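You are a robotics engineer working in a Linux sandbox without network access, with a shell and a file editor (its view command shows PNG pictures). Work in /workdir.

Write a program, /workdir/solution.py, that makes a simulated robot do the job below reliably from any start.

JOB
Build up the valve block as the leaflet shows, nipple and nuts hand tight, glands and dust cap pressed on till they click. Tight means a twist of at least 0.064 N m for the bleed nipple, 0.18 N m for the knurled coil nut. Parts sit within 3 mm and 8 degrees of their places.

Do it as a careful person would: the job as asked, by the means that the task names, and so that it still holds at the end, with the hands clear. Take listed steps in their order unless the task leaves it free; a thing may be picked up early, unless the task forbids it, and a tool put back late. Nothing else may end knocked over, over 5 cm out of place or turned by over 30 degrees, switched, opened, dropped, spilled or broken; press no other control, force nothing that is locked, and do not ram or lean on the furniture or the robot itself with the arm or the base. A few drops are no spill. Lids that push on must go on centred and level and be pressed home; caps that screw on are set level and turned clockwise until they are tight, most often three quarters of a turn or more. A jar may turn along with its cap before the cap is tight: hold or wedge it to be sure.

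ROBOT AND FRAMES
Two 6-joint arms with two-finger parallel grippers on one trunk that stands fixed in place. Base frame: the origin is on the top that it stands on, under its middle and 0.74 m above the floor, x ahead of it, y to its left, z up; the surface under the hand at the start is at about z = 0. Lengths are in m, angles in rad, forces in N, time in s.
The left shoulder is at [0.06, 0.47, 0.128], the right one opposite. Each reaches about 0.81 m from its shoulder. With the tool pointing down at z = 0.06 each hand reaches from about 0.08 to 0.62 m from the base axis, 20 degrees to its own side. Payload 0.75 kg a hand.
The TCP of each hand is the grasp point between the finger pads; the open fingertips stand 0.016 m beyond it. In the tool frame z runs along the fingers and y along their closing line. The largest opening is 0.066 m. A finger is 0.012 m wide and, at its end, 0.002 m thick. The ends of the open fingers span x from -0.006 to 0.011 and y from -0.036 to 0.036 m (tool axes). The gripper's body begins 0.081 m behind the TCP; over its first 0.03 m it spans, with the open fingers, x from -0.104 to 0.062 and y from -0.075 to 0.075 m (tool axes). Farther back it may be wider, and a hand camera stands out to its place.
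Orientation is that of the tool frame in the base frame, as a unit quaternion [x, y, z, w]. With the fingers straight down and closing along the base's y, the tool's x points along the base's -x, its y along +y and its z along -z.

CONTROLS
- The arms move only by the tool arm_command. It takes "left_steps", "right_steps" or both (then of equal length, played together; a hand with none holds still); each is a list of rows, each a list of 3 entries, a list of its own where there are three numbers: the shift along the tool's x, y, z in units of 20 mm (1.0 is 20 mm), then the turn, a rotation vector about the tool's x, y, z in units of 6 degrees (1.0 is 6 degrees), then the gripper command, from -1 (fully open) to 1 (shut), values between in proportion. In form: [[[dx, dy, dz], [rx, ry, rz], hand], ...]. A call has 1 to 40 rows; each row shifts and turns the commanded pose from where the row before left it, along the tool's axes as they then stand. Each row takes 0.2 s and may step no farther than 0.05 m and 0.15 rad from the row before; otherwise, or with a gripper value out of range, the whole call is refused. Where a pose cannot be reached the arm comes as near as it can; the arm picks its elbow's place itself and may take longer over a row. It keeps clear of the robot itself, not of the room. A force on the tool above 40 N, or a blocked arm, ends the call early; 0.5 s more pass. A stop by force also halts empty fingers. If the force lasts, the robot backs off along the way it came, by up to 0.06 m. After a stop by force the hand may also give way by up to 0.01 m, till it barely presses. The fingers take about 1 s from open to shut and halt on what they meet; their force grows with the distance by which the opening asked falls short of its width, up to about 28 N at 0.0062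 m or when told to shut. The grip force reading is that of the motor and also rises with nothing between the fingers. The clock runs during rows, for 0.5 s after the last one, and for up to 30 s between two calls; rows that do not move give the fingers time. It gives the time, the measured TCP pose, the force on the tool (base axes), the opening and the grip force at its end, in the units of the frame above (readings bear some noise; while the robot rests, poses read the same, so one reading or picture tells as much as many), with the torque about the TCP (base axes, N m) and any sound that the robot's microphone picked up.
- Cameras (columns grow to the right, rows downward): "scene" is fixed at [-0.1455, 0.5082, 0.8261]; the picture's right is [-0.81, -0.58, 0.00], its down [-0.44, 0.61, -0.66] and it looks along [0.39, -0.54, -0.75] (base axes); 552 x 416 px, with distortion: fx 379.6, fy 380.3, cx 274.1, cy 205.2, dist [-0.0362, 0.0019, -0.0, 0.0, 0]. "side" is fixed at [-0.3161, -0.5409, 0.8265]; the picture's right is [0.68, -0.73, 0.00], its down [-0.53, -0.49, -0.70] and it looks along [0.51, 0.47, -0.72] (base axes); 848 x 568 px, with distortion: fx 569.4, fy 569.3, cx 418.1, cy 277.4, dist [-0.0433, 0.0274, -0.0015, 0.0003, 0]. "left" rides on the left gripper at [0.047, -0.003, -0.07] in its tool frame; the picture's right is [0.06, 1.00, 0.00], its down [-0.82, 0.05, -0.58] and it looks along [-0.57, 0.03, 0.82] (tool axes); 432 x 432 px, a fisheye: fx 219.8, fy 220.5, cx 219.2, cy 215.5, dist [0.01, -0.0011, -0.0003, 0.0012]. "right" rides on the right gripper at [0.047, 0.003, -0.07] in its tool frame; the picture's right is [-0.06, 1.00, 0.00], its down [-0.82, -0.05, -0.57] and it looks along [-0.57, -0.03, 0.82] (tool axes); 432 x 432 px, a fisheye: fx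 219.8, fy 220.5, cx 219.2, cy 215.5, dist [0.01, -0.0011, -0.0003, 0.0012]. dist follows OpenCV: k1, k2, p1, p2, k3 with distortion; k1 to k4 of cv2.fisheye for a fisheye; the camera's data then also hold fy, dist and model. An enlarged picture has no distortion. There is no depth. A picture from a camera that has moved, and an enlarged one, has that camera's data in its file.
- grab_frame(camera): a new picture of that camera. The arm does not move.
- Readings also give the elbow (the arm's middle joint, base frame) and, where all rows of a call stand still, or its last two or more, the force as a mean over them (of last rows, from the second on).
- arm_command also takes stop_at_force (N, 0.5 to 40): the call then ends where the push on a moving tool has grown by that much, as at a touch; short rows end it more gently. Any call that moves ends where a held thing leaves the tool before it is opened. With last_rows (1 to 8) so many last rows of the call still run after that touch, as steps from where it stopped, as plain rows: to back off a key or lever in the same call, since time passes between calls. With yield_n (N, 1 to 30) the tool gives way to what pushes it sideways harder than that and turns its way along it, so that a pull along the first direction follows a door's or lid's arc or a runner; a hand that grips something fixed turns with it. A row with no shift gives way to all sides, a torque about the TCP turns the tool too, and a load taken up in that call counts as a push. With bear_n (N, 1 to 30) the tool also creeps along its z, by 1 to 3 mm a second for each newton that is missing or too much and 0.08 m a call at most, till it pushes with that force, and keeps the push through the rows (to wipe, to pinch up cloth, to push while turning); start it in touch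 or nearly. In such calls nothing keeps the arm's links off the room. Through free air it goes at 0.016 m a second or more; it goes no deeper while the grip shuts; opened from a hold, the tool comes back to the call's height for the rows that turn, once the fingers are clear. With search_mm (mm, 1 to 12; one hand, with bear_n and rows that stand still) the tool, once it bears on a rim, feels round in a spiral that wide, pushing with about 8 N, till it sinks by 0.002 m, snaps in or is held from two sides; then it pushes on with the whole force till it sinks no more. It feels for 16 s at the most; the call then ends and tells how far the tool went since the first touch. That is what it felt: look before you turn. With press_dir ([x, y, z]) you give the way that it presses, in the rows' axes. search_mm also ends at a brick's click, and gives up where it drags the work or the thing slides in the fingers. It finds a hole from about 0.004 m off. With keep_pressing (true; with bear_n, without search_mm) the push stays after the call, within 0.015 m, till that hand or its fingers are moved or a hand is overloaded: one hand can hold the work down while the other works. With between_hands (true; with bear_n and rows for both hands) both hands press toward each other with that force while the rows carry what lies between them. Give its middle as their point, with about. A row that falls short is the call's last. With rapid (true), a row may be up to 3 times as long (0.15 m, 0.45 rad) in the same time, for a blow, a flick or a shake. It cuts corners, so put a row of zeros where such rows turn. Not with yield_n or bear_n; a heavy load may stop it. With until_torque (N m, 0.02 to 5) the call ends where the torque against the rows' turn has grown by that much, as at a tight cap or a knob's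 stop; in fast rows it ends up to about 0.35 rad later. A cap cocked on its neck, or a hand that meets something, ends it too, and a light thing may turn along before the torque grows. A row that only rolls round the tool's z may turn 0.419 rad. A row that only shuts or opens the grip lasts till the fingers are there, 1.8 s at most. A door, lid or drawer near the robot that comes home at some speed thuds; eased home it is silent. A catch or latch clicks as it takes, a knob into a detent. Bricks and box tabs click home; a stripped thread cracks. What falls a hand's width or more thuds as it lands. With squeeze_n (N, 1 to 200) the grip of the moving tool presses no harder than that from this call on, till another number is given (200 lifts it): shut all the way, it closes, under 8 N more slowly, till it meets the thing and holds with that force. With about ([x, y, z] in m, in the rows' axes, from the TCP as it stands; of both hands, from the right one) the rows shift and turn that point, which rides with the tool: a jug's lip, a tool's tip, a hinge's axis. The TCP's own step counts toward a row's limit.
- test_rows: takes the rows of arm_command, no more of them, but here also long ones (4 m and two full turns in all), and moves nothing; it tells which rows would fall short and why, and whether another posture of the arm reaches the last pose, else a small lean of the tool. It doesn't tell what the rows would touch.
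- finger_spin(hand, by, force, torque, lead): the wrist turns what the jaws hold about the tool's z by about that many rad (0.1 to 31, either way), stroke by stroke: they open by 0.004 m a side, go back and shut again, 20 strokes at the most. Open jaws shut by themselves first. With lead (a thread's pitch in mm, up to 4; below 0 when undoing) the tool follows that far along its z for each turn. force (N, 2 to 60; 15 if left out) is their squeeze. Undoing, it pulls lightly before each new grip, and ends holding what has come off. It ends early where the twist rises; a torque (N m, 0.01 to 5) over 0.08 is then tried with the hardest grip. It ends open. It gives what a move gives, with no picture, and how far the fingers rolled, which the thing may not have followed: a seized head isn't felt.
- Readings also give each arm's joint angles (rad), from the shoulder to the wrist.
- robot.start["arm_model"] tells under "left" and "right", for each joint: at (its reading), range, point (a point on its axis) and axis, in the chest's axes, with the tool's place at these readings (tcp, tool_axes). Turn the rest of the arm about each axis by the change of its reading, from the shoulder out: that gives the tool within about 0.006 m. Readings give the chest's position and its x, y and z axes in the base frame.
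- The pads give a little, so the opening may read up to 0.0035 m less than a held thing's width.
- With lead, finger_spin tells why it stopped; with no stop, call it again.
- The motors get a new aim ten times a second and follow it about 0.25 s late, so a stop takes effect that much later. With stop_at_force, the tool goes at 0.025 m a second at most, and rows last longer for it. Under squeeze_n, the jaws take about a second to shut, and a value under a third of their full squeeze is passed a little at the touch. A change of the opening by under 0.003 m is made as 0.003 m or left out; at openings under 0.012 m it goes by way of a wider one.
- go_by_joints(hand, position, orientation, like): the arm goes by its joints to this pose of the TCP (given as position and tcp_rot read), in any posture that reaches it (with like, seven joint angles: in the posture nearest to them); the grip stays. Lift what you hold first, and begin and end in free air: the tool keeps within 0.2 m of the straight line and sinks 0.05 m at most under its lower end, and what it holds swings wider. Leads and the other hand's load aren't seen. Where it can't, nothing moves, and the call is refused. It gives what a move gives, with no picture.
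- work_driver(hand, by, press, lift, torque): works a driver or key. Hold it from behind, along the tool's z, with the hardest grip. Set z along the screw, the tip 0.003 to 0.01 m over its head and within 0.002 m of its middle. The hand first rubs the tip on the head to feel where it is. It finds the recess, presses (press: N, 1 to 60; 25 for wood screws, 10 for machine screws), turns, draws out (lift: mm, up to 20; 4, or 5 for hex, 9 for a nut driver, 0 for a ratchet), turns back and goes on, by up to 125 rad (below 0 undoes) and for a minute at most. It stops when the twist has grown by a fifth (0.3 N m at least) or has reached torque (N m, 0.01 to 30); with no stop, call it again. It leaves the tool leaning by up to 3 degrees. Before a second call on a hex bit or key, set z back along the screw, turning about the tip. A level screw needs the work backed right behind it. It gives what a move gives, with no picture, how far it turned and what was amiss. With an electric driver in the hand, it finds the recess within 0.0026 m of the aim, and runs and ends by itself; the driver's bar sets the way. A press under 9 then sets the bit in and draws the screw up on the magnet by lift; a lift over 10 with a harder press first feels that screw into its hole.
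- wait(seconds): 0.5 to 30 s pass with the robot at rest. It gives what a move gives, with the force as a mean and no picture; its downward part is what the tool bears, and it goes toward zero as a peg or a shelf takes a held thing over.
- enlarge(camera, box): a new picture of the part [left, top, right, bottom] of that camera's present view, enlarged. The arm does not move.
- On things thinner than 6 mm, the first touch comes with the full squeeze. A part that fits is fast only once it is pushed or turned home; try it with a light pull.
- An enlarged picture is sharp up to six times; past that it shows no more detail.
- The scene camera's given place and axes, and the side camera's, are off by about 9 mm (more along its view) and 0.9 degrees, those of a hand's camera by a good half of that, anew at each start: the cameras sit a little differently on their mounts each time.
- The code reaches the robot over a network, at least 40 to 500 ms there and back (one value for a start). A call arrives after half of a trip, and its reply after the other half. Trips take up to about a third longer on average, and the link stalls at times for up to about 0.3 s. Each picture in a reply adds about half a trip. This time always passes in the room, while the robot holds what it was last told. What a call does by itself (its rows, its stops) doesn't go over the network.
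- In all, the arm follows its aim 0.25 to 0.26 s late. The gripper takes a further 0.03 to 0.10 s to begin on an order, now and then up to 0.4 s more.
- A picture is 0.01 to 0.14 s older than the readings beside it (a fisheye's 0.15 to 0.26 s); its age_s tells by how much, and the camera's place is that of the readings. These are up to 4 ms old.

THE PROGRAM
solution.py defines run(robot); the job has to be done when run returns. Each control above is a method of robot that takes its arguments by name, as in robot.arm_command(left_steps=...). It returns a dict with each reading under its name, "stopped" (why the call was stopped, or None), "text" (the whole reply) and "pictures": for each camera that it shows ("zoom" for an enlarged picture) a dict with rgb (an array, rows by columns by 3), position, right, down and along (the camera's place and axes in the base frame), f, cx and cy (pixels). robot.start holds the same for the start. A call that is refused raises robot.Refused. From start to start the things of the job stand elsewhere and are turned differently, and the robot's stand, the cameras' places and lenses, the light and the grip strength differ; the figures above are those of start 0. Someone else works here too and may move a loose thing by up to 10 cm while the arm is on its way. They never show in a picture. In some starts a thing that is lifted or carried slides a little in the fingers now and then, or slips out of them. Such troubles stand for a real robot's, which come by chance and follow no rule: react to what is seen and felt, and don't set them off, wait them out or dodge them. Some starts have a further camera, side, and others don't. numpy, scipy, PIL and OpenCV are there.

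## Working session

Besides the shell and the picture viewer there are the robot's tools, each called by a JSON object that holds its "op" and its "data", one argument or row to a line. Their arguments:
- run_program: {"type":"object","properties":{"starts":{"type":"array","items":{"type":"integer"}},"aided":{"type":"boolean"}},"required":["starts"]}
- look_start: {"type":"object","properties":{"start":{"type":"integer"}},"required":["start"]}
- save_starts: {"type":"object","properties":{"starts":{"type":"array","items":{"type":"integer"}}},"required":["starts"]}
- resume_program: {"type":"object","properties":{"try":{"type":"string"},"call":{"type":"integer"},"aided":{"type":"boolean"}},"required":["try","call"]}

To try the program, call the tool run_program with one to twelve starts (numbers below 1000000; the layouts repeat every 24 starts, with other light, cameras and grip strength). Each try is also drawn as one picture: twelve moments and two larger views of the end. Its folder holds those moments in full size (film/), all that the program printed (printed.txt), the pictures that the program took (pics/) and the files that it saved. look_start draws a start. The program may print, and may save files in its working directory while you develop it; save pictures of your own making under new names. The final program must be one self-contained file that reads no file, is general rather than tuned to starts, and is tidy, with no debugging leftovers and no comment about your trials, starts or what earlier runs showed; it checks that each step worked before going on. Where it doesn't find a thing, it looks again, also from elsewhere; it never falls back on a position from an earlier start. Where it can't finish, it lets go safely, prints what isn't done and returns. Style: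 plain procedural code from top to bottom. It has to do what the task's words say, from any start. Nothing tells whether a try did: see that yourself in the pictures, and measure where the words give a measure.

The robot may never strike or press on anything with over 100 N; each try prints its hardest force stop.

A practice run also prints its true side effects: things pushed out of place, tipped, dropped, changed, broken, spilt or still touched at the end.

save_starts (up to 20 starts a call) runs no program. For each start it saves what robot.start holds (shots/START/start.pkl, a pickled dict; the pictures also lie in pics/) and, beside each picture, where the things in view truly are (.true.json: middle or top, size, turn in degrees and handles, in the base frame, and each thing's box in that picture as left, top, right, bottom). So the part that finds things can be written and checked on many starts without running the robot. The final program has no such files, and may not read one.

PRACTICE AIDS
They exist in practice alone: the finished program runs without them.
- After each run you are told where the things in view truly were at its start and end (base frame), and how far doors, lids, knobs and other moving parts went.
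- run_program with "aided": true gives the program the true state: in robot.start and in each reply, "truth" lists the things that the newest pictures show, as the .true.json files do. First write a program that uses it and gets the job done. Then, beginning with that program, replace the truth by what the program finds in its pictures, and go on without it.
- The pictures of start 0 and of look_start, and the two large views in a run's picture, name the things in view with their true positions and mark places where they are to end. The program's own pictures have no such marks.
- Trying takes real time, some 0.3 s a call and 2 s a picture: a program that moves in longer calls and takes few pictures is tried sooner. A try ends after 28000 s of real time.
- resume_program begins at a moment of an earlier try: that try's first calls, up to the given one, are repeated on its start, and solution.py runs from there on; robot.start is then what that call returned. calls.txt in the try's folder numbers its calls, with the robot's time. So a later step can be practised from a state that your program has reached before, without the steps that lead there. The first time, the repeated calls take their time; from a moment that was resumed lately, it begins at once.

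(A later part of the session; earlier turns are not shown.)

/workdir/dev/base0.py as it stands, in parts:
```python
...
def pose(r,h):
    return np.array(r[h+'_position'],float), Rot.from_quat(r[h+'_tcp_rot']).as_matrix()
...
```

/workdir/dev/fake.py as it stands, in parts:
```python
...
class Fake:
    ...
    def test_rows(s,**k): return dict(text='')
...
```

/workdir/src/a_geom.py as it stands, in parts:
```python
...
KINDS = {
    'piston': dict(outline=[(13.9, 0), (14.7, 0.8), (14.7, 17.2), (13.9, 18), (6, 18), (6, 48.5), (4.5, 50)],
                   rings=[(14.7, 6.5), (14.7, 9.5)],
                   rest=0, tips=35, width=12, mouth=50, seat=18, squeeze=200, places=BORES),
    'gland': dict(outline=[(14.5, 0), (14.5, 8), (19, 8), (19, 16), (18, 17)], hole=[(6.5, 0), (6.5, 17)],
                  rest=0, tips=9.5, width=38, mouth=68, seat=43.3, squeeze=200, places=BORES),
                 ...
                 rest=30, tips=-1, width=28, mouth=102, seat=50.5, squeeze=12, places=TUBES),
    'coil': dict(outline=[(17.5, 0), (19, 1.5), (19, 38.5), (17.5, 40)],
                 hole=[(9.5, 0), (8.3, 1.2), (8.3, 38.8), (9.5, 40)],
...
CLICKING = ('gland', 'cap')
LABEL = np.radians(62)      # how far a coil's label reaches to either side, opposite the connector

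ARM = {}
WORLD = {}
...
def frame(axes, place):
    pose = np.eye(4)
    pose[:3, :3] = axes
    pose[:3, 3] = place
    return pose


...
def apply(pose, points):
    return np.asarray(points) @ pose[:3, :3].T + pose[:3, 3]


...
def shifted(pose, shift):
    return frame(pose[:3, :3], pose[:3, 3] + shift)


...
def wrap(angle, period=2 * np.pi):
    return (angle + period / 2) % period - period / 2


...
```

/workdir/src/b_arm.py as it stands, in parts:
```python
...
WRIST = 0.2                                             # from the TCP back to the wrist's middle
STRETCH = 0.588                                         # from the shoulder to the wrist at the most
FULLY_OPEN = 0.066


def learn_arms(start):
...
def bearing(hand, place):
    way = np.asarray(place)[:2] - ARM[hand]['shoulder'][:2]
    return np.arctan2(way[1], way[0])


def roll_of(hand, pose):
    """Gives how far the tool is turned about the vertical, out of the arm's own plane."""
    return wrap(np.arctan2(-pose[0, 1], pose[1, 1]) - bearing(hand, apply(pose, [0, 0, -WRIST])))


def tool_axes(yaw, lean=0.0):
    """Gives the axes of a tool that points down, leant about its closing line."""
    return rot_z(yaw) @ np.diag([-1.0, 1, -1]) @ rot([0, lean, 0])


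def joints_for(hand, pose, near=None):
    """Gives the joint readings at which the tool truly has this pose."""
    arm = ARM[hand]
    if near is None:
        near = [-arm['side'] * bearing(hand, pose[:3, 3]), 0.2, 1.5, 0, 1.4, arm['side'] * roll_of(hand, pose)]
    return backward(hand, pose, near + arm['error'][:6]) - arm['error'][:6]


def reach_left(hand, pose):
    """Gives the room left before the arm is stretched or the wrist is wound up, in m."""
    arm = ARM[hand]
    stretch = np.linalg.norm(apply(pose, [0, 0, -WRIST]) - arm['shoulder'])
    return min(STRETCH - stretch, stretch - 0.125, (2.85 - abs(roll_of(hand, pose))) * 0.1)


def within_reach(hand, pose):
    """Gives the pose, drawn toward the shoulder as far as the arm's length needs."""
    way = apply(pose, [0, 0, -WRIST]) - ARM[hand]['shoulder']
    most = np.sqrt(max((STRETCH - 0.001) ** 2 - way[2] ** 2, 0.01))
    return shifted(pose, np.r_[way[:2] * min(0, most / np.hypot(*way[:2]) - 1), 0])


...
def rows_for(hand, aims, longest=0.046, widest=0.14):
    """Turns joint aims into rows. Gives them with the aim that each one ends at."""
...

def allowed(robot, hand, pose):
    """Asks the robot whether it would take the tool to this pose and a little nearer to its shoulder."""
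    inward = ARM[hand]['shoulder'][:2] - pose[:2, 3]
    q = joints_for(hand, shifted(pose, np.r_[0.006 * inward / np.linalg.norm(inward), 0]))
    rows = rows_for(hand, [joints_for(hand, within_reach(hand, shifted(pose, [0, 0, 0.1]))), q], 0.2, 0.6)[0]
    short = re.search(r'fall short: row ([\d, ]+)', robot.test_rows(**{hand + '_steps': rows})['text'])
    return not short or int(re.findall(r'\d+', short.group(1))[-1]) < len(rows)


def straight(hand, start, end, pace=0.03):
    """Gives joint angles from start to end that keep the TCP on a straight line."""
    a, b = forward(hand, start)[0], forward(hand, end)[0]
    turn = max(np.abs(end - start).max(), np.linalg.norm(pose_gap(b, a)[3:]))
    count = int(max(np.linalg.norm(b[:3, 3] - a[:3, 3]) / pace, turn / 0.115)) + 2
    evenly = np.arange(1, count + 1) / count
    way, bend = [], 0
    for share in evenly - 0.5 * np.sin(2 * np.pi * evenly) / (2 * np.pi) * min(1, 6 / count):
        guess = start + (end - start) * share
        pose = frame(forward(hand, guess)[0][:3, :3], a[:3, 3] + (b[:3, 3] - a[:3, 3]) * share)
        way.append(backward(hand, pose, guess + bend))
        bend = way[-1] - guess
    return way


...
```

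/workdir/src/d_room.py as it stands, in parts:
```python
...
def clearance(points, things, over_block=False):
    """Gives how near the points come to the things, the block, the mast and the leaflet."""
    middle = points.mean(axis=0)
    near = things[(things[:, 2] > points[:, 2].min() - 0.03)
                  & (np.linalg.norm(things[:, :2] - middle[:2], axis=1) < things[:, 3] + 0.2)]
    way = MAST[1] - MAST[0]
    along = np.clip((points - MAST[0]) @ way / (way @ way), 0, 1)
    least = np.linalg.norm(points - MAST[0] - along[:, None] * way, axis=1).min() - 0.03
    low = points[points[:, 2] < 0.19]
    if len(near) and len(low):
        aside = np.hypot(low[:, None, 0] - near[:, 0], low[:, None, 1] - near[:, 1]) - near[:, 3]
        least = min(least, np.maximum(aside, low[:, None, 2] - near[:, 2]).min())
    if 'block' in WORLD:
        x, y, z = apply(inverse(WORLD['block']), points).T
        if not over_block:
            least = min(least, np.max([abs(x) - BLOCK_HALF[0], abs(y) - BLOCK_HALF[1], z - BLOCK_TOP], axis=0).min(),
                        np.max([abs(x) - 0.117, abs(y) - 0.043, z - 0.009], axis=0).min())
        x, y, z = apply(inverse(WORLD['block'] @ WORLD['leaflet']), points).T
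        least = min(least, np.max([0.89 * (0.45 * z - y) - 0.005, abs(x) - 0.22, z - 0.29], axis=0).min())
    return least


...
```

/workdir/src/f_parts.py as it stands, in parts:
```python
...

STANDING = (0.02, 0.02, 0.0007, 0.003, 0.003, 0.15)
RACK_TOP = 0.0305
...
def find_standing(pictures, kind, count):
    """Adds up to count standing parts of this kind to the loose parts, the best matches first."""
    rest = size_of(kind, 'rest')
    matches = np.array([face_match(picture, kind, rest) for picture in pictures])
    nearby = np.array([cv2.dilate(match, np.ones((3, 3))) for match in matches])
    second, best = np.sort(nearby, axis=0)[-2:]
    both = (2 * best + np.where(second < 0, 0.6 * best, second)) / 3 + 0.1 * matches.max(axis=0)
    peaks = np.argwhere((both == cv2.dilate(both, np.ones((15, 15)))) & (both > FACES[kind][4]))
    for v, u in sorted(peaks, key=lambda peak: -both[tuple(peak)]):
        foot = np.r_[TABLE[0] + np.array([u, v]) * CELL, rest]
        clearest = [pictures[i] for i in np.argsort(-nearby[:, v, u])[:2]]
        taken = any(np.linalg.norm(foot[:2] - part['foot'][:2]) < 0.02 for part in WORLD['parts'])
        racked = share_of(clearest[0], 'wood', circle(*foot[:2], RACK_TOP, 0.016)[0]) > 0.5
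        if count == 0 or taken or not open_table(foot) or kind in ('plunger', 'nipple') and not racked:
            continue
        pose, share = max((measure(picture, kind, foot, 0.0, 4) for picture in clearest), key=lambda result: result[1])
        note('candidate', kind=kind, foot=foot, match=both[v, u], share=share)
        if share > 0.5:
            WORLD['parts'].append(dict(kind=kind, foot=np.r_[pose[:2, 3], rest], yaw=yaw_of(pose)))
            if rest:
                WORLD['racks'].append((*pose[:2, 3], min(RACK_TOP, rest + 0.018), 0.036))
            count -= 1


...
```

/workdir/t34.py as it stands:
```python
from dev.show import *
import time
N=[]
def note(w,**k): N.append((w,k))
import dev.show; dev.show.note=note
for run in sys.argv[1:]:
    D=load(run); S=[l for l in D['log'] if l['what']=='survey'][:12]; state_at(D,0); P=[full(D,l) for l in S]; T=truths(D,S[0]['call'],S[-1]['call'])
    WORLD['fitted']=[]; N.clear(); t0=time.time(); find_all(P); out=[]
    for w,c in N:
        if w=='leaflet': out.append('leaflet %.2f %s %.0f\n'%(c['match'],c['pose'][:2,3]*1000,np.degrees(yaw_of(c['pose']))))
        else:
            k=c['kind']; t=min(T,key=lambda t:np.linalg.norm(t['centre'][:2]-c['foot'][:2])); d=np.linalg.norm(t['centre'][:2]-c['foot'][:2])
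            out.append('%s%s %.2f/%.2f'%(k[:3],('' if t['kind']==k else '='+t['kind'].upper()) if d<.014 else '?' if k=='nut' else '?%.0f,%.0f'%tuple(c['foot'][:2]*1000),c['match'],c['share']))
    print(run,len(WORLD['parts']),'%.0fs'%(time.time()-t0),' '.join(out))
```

```bash
cd /workdir/dev; python3 show.py 015_start13 v 834 892 | cut -c1-110 | grep -v 'twist'
```

```text
834 1483 arm [13] [193.8  46.5 134.2] [1.7 3.5 2.1] 0.01 24.3 33 
835 1487 arm [13] [192.4  46.6 132.9] [ 2.  12.   4.9] -0.01 24.3 33 
836 1490 arm [13] [193.3  51.3 132.9] [ 0.4  0.7 -0.5] -0.05 24.3 32 
837 1493 arm [13] [193.8  51.8 134.5] [2.5 6.7 2.8] -0.04 24.3 33 
838 1496 arm [13] [192.9  50.1 132.3] [-0.4  1.   0. ] -0.01 24.3 33 
839 1500 arm [13] [193.8  51.6 133.8] [-0.8 -2.9 -0.9] 0.02 24.3 33 
840 1503 arm [13] [193.3  51.8 133.4] [-0.6 -0.9 -1.2] 0.02 24.3 32 
841 1506 arm [13] [193.6  51.9 132.5] [1.1 4.8 1.1] -0.01 24.3 34 
842 1509 arm [13] [194.1  52.8 132.9] [1.8 7.  1.7] 0.00 24.3 33 
843 1512 arm [13] [193.4  51.8 133.2] [-0.1 -4.7 -2.2] 0.00 24.3 33 
844 1516 arm [13] [193.8  52.2 132.8] [1.8 7.2 2.2] -0.05 24.3 32 
844 aim tries=8 missing=[-0.  -0.9]
845 1517 arm [3] [193.7  52.1 131.8] [0.  2.  2.9] -0.06 24.3 33 
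845 enter gap=[0.5 1.6 8. ] F=[0.  2.  2.9]
846 1520 arm [13] [194.   53.2 126.8] [0.6 3.9 2.4] -0.05 24.3 33 
847 1523 arm [13] [193.3  52.3 125.9] [-0.5 -1.7  0.4] -0.01 24.3 33 
848 1526 arm [13] [193.7  52.  125.6] [-1.2 -3.1  0. ] -0.02 24.3 32 
849 1530 arm [13] [194.4  51.8 124.9] [ 0.  -0.2 -0.4] -0.03 24.3 32 
850 1533 arm [13] [193.7  52.1 124.3] [-1.3 -2.7 -1.6] 0.00 24.3 32 
851 1536 arm [13] [194.2  52.5 124.2] [ 0.6 -0.1  0.3] 0.02 24.3 32 
852 1539 arm [13] [193.9  53.2 124.2] [-0.8  0.1  0.1] 0.01 24.3 33 
853 1542 arm [13] [193.9  52.8 124.6] [-1.1 -4.5 -1.3] -0.02 24.3 34 
854 1546 arm [13] [194.8  52.3 123.7] [0.5 2.5 0.8] 0.02 24.3 33 
854 aim tries=8 missing=[-0.6 -2.2]
855 1547 arm [2] [194.8  52.3 123.6] [-0.6 -2.3  0.7] 0.02 24.3 33 
855 enter gap=[ 1.4  1.6 -0.2] F=[-0.6 -2.3  0.7]
856 1548 arm [2] [195.   52.6 122.8] [0.3 1.5 3.1] 0.00 24.3 33 
856 enter gap=[ 1.6  1.9 -0.9] F=[0.3 1.5 3.1]
857 1549 arm [2] [195.   53.  121.6] [ -2.2 -10.6   4. ] 0.01 24.3 33 
857 enter gap=[ 1.6  2.2 -2.1] F=[ -2.2 -10.6   4. ]
858 1552 arm [11] [197.8  52.  121. ] [1.6 6.8 6.8] 0.03 24.2 33 
859 1553 arm [6] [197.9  51.9 121.1] [ 3.3 17.   1.6] 0.02 24.2 33 
859 pull low=98.9 z=98.8
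860 1554 arm [2] [197.7  51.8 121.1] [2.7 8.5 4. ] -0.07 24.2 33 
861 1555 arm [1] [197.2  48.9 117. ] [0.3 4.8 1.8] -0.01 38.2 0 
862 1557 arm [6] [197.2  42.8 131.1] [ 0.2  1.2 -4.1] 0.00 38.2 0 
863 1559 arm [5] [182.6  25.2 148.2] [ 4.  12.4  0.3] 0.07 65.9 0 
864 block share=0.95 change=[-1.2  0.1  0.1 -0.  -0.  -0.3]
864 seen kind=nut place=(-0.058, 0.025) share=0.50 colour=1.00 match=1.20 local=[-57.9  25.2 100.5  -0.    0. 
864 arc low=-2600.0 high=2.60 roll=2.59
865 1566 arm [28] [194.1  41.9 141.2] [ -4.6 -12.4  -3.1] 0.01 38.1 0 
866 1569 arm [13] [194.2  42.5 136.9] [ 0.2  3.5 -0.8] 0.00 38.1 0 
867 1572 arm [13] [193.7  42.5 138.2] [1.6 9.5 2.2] 0.02 38.1 0 
868 1574 arm [5] [193.1  44.4 113.4] [0.6 3.7 6.2] 0.04 37.9 0 
868 down miss=[-1.2 -5.1 -7.4]
869 1575 arm [2] [193.2  44.5 113.4] [ -3.  -10.9  -2. ] 0.02 37.9 0 
870 1576 arm [2] [194.2  47.9 118.6] [ -3.3 -12.9  -3.4] -0.05 38.1 0 
871 1577 arm [2] [194.4  48.5 120.2] [ -2.9 -12.4  -2.9] 0.02 38.1 0 
871 down miss=[ 0.3 -0.8 -0.6]
872 1578 arm [1, 200] [195.4  49.3 120.2] [ 0.5 -0.4  2.7] 0.05 24.3 33 
873 1582 arm [17] [196.4  52.1 119.5] [2.4 7.3 3.5] 0.03 24.3 33 
874 1586 arm [17] [197.8  49.8 118.7] [ 5.8 18.5  5. ] 0.01 24.3 33 
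875 1588 arm [8] [197.1  48.8 118.6] [ 4.5 19.1  5.8] 0.05 24.3 33 
876 1589 arm [2] [197.   48.8 118.6] [ 4.9 17.4 10.3] -0.03 24.3 33 
877 1590 arm [1] [195.9  45.1 113.1] [1.9 9.4 5. ] -0.03 34.2 0 
878 1599 arm [40] [195.7  44.8 113.4] [ 3.6 10.5  2.3] -0.07 34.4 0 
879 1599 arm [1] [194.2  44.  113.4] [ 4.2 15.3  3.4] -0.09 34.2 0 
880 1600 arm [2] [193.7  44.8 116.5] [ -3.5 -11.7  -2. ] 0.04 34.2 0 
881 1601 arm [2] [194.4  47.7 117.8] [ 0.7 -1.8  0.8] 0.02 34.2 0 
882 1602 arm [2] [193.9  49.1 121.5] [-1.7 -9.3 -1.6] 0.03 34.2 0 
883 1603 arm [1, 200] [194.9  48.7 121.4] [ -2.1 -10.9   0. ] -0.01 24.8 33 
884 1607 arm [17] [195.7  52.9 121. ] [2.8 8.2 2.6] 0.09 24.8 33 
885 1611 arm [17] [198.9  49.8 119.9] [ 5.4 18.5  6.9] 0.03 24.8 33 
886 1614 arm [8] [197.2  48.1 119.7] [ 5.8 22.2  5.3] 0.02 24.8 33 
887 1614 arm [2] [197.2  48.1 119.7] [ 4.2 16.5  7.2] 0.01 24.8 33 
888 1616 arm [1] [196.2  44.3 114.8] [1.1 5.9 1.1] -0.03 33.8 0 
889 1624 arm [40] [194.6  44.1 113.5] [ 2.3  7.6 -1.3] -0.05 33.9 1 
890 1625 arm [1] [194.7  43.8 113.5] [ 3.7 14.2  3.5] -0.07 33.8 0 
891 1626 arm [2] [193.8  45.  116.7] [ -3.  -11.4  -2.9] 0.00 33.8 0 
892 1627 arm [2] [194.3  47.8 119.7] [ -2.5 -12.7  -3.2] -0.01 33.8 0 
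```

```bash
cd /workdir
cp -r src dev/src_ctx4
python3 - <<'E'
from dev.sub import *
sub('src/a_geom.py',"[(13.9, 0), (14.7, 0.8), (14.7, 17.2), (13.9, 18), (6, 18)","[(14, 0), (14.8, 0.8), (14.8, 17.2), (14, 18), (6, 18)")
sub('src/a_geom.py',"[(14.7, 6.5), (14.7, 9.5)]","[(14.8, 6.5), (14.8, 9.5)]")
sub('src/a_geom.py',"(19, 8), (19, 16), (18, 17)]","(19.1, 8), (19.1, 16), (18.1, 17)]")
sub('src/a_geom.py',"[(17.5, 0), (19, 1.5), (19, 38.5), (17.5, 40)]","[(17.6, 0), (19.1, 1.5), (19.1, 38.5), (17.6, 40)]")
sub('src/a_geom.py',"""LABEL = np.radians(62)  ""","""COIL_TURN = np.radians(2)   # a coil is set this far round, since its nut takes it back a little
LABEL = np.radians(62)      """)
sub('src/b_arm.py','''def roll_of(hand, pose):
    """Gives how far the tool is turned about the vertical, out of the arm's own plane."""
    return wrap(np.arctan2(-pose[0, 1], pose[1, 1]) - bearing(hand, apply(pose, [0, 0, -WRIST])))
''','''def heading_of(tool):
    return np.arctan2(-tool[0, 1], tool[1, 1])


def roll_of(hand, pose):
    """Gives how far the tool is turned about the vertical, out of the arm's own plane."""
    return wrap(heading_of(pose) - bearing(hand, apply(pose, [0, 0, -WRIST])))
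''')
sub('src/b_arm.py','''    """Gives the room left before the arm is stretched or the wrist is wound up, in m."""
    arm = ARM[hand]
    stretch = np.linalg.norm(apply(pose, [0, 0, -WRIST]) - arm['shoulder'])
    return min(STRETCH - stretch, stretch - 0.125, (2.85 - abs(roll_of(hand, pose))) * 0.1)
''','''    """Gives the room left before the arm is stretched, meets its own base or is wound up at the wrist, in m."""
    shoulder = ARM[hand]['shoulder']
    stretch = np.linalg.norm(apply(pose, [0, 0, -WRIST]) - shoulder)
    rail = apply(pose, RAIL)
    folded = np.linalg.norm(rail[:, :2] - shoulder[:2], axis=1) - np.where(rail[:, 2] < 0.16, 0.108, 0.085)
    return min(STRETCH - stretch, stretch - 0.125, folded.min(), (2.85 - abs(roll_of(hand, pose))) * 0.1)
''')
sub('src/b_arm.py',"FULLY_OPEN = 0.066\n","FULLY_OPEN = 0.066\nRAIL = np.array([(x, y, -0.09) for x in (-0.045, 0, 0.038) for y in np.linspace(-0.075, 0.075, 5)])\n")
cut('src/b_arm.py','def allowed(','def straight(','''def allowed(robot, hand, pose):
    """Asks the robot whether it would take the tool to this pose and a little nearer to its shoulder."""
    arm = ARM[hand]
    inward = arm['shoulder'][:2] - pose[:2, 3]
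    middle = [0.24, 0.25 * arm['side'], 0.22]
    poses = [frame(tool_axes(bearing(hand, middle) + roll_of(hand, pose)), middle),
             within_reach(hand, shifted(pose, [0, 0, 0.1])), shifted(pose, np.r_[0.008 * inward / np.hypot(*inward), 0])]
    rows = rows_for(hand, [joints_for(hand, pose) for pose in poses], 0.2, 0.6)[0]
    text = robot.test_rows(**{hand + '_steps': rows})['text']
    short = re.search(r'fall short: row ([\\d, ]+)', text)
    numbers = [int(number) for number in re.findall(r'\\d+', short.group(1))] if short else [0]
    return numbers[-1] < len(rows) or numbers[0] < len(rows) - 1 and 'another posture' in text


''')
sub('src/d_room.py',"along[:, None] * way, axis=1).min() - 0.03","along[:, None] * way, axis=1).min() - 0.026")
sub('src/f_parts.py',"STANDING = (0.02, 0.02, 0.0007,","STANDING = (0.02, 0.02, 0.002,")
sub('src/f_parts.py',"if share > 0.5:\n            WORLD['parts']","if share > 0.35:\n            WORLD['parts']")
E
grep -n "STANDING\|0.35" src/f_parts.py; python3 t34.py 015_start2 015_start9 015_start5 015_start13 | cut -c1-420; cat t40.py
```

```text
3:STANDING = (0.02, 0.02, 0.002, 0.003, 0.003, 0.15)
52:    seen, share = fit(picture, seen, part_model(kind, sunk, False), STANDING, (5, 3, 2, 2))
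55:        seen, share = fit(picture, seen, part_model(kind, sunk), STANDING, (4, 3, 2, 2))
123:        if share > 0.35:
132:    corner, size, step = np.array([-0.35, -0.6]), (250, 300), 0.004
138:    behind = (abs(x) < 0.2) & (y > 0.1) & (y < 0.35)
015_start2 18 11s leaflet 1.90 [-29.4 218.5] -6
 gla 1.01/0.85 gla 1.00/0.98 sea 0.88/0.84 sea 0.88/0.85 sea 0.85/0.86 coi 0.86/0.78 coi 0.83/0.78 coi 0.80/0.83 cap 0.86/0.82 nut 0.94/0.66 nut? 0.93/0.48 nut? 0.89/0.73 pis 0.73/0.77 pis 0.60/0.73 plu 0.98/0.67 plu 0.87/0.74 plu 0.83/0.63 nip 0.52/0.80
015_start9 18 11s leaflet 1.86 [ 95.3 184. ] 6
 gla 1.01/0.81 gla 1.01/0.71 sea 0.89/0.79 sea 0.88/0.86 sea 0.83/0.75 coi 0.79/0.78 coi 0.76/0.83 coi 0.65/0.83 cap 0.89/0.78 nut 0.96/0.53 nut? 0.95/0.57 nut? 0.93/0.69 pis 0.80/0.92 pis 0.70/0.78 plu 0.86/0.49 plu 0.84/0.64 plu 0.83/0.82 nip 0.58/0.74
015_start5 18 11s leaflet 1.85 [-110.1  221.9] -2
 gla 1.02/0.87 gla 1.00/0.86 sea 0.88/0.90 sea 0.86/0.79 sea 0.85/0.82 coi 0.92/0.76 coi 0.92/0.83 coi 0.90/0.82 cap 0.85/0.82 nut? 0.99/0.73 nut? 0.98/0.81 nut 0.96/0.74 pis 0.74/0.96 pis 0.66/0.78 plu 0.90/0.71 plu 0.88/0.70 plu 0.88/0.60 nip 0.60/0.83
015_start13 18 10s leaflet 1.82 [-18.6 229.1] 2
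 gla 1.02/0.82 gla 1.01/0.83 sea 0.90/0.78 sea 0.89/0.89 sea 0.88/0.92 coi 0.87/0.83 coi 0.84/0.80 coi 0.83/0.88 cap 0.83/0.83 nut? 0.97/0.85 nut 0.96/0.74 nut? 0.96/0.68 pis 0.66/0.75 pis 0.66/0.79 plu 0.85/0.77 plu 0.82/0.87 plu 0.80/0.74 nip 0.54/0.86
from dev.show import *
for run in sys.argv[1:]:
    D=load(run); A=[];B=[]
    for l in D['log']:
        if l['what'] not in('after','look') or l['kind']!='coil': continue
        state_at(D,l['call']); WORLD['fitted']=l['fitted']; p=full(D,l); T=[t for t in truths(D,l['call']-1,l['call']) if t['kind']=='coil']
        foot=l['foot'] if l['what']=='look' else spot_of(l['place'],0)
        t=min(T,key=lambda t:np.linalg.norm(t['centre'][:2]-foot[:2])) if T else None
        if t is None or np.linalg.norm(t['centre'][:2]-foot[:2])>.03: continue
        if l['what']=='look': pose,sh=measure(p,'coil',foot,0,90); y=yaw_of(pose)-yaw_of(WORLD['block']); out=A
        else:
            loc=measure_in_place(p,l['block'],'coil',l['place']); out=B
            if loc is None: out.append('none'); continue
            y=yaw_of(loc)
        ty=np.radians(t['yaw'])-np.sign(yaw_of(WORLD['block']))*np.pi/2
        out.append('%+.0f'%np.degrees(wrap(y-ty)))
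    print(run[9:],'look',*A,'| after',*B)
```

```bash
cd /workdir; diff -q src dev/src_ctx4; grep -n "def allowed" -A12 src/b_arm.py | head -5; python3 t40.py 015_start{0,1,2,4,6,8,9,10,12,13} | cut -c1-220
```

```text
Files src/a_geom.py and dev/src_ctx4/a_geom.py differ
Files src/b_arm.py and dev/src_ctx4/b_arm.py differ
Files src/d_room.py and dev/src_ctx4/d_room.py differ
Files src/f_parts.py and dev/src_ctx4/f_parts.py differ
182:def allowed(robot, hand, pose):
183-    """Asks the robot whether it would take the tool to this pose and a little nearer to its shoulder."""
184-    arm = ARM[hand]
185-    inward = arm['shoulder'][:2] - pose[:2, 3]
186-    middle = [0.24, 0.25 * arm['side'], 0.22]
0 look -1 -0 -0 | after +1 +0 +1 +1 +1 -0 -0 -1 +0 none none -2
1 look -0 -3 -2 | after -2 +2 +5 +3 -1 +1 -10 +0 +0 -0 none none
2 look +0 -1 -1 | after +1 -2 -1 -1 -2 -1 -1 -1 -0 +67 -0 none
4 look -2 -2 +0 | after -1 -1 +1 none none none
6 look +0 -1 -2 +1 | after -1 -2 +1 -1 -0 +0 +0 +0 -0 +0 +1 none none +1
8 look -1 +0 +0 | after +1 +0 +0 +69 +3 +3 +66 none +1
9 look -1 +1 -1 | after +1 -2 +1 -3 -0 -0 -1 -2 -24 none -1
10 look -0 -1 -2 | after -0 -2 +0 -0 -2 -1 -1 -2 -1 +32 none -1 none
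12 look -2 -2 +1 | after +1 -3 +0 none none none
13 look -0 +0 +0 | after +0 -2 -1 +75 -2 -1 -0 none none none
```

```bash
cd /workdir; cat mk.sh; wc -l src/*.py; ls dev; ls runs | tail -20
```

```text
#!/bin/bash
cd /workdir; cat src/*.py dev/wrap.py dev/$1.py > solution.py; python3 -m py_compile solution.py
  129 src/a_geom.py
  314 src/b_arm.py
  270 src/c_vision.py
  138 src/d_room.py
   95 src/e_block.py
  177 src/f_parts.py
  388 src/g_handle.py
   86 src/h_check.py
 1597 total
base0.py
base1.py
blk1.py
cal1.py
embed.py
exp1.py
exp2.py
exp3.py
exp4.py
exp5.py
exp6.py
exp7.py
fake.py
mont.py
r.py
recs.py
show.py
src_ctx4
stat.py
sub.py
vis1.py
wrap.py
013_start0
013_start10
013_start3
013_start7
014_start0
014_start3
014_start7
015_start0
015_start1
015_start10
015_start12
015_start13
015_start2
015_start3
015_start4
015_start5
015_start6
015_start8
015_start9
016_start0
```

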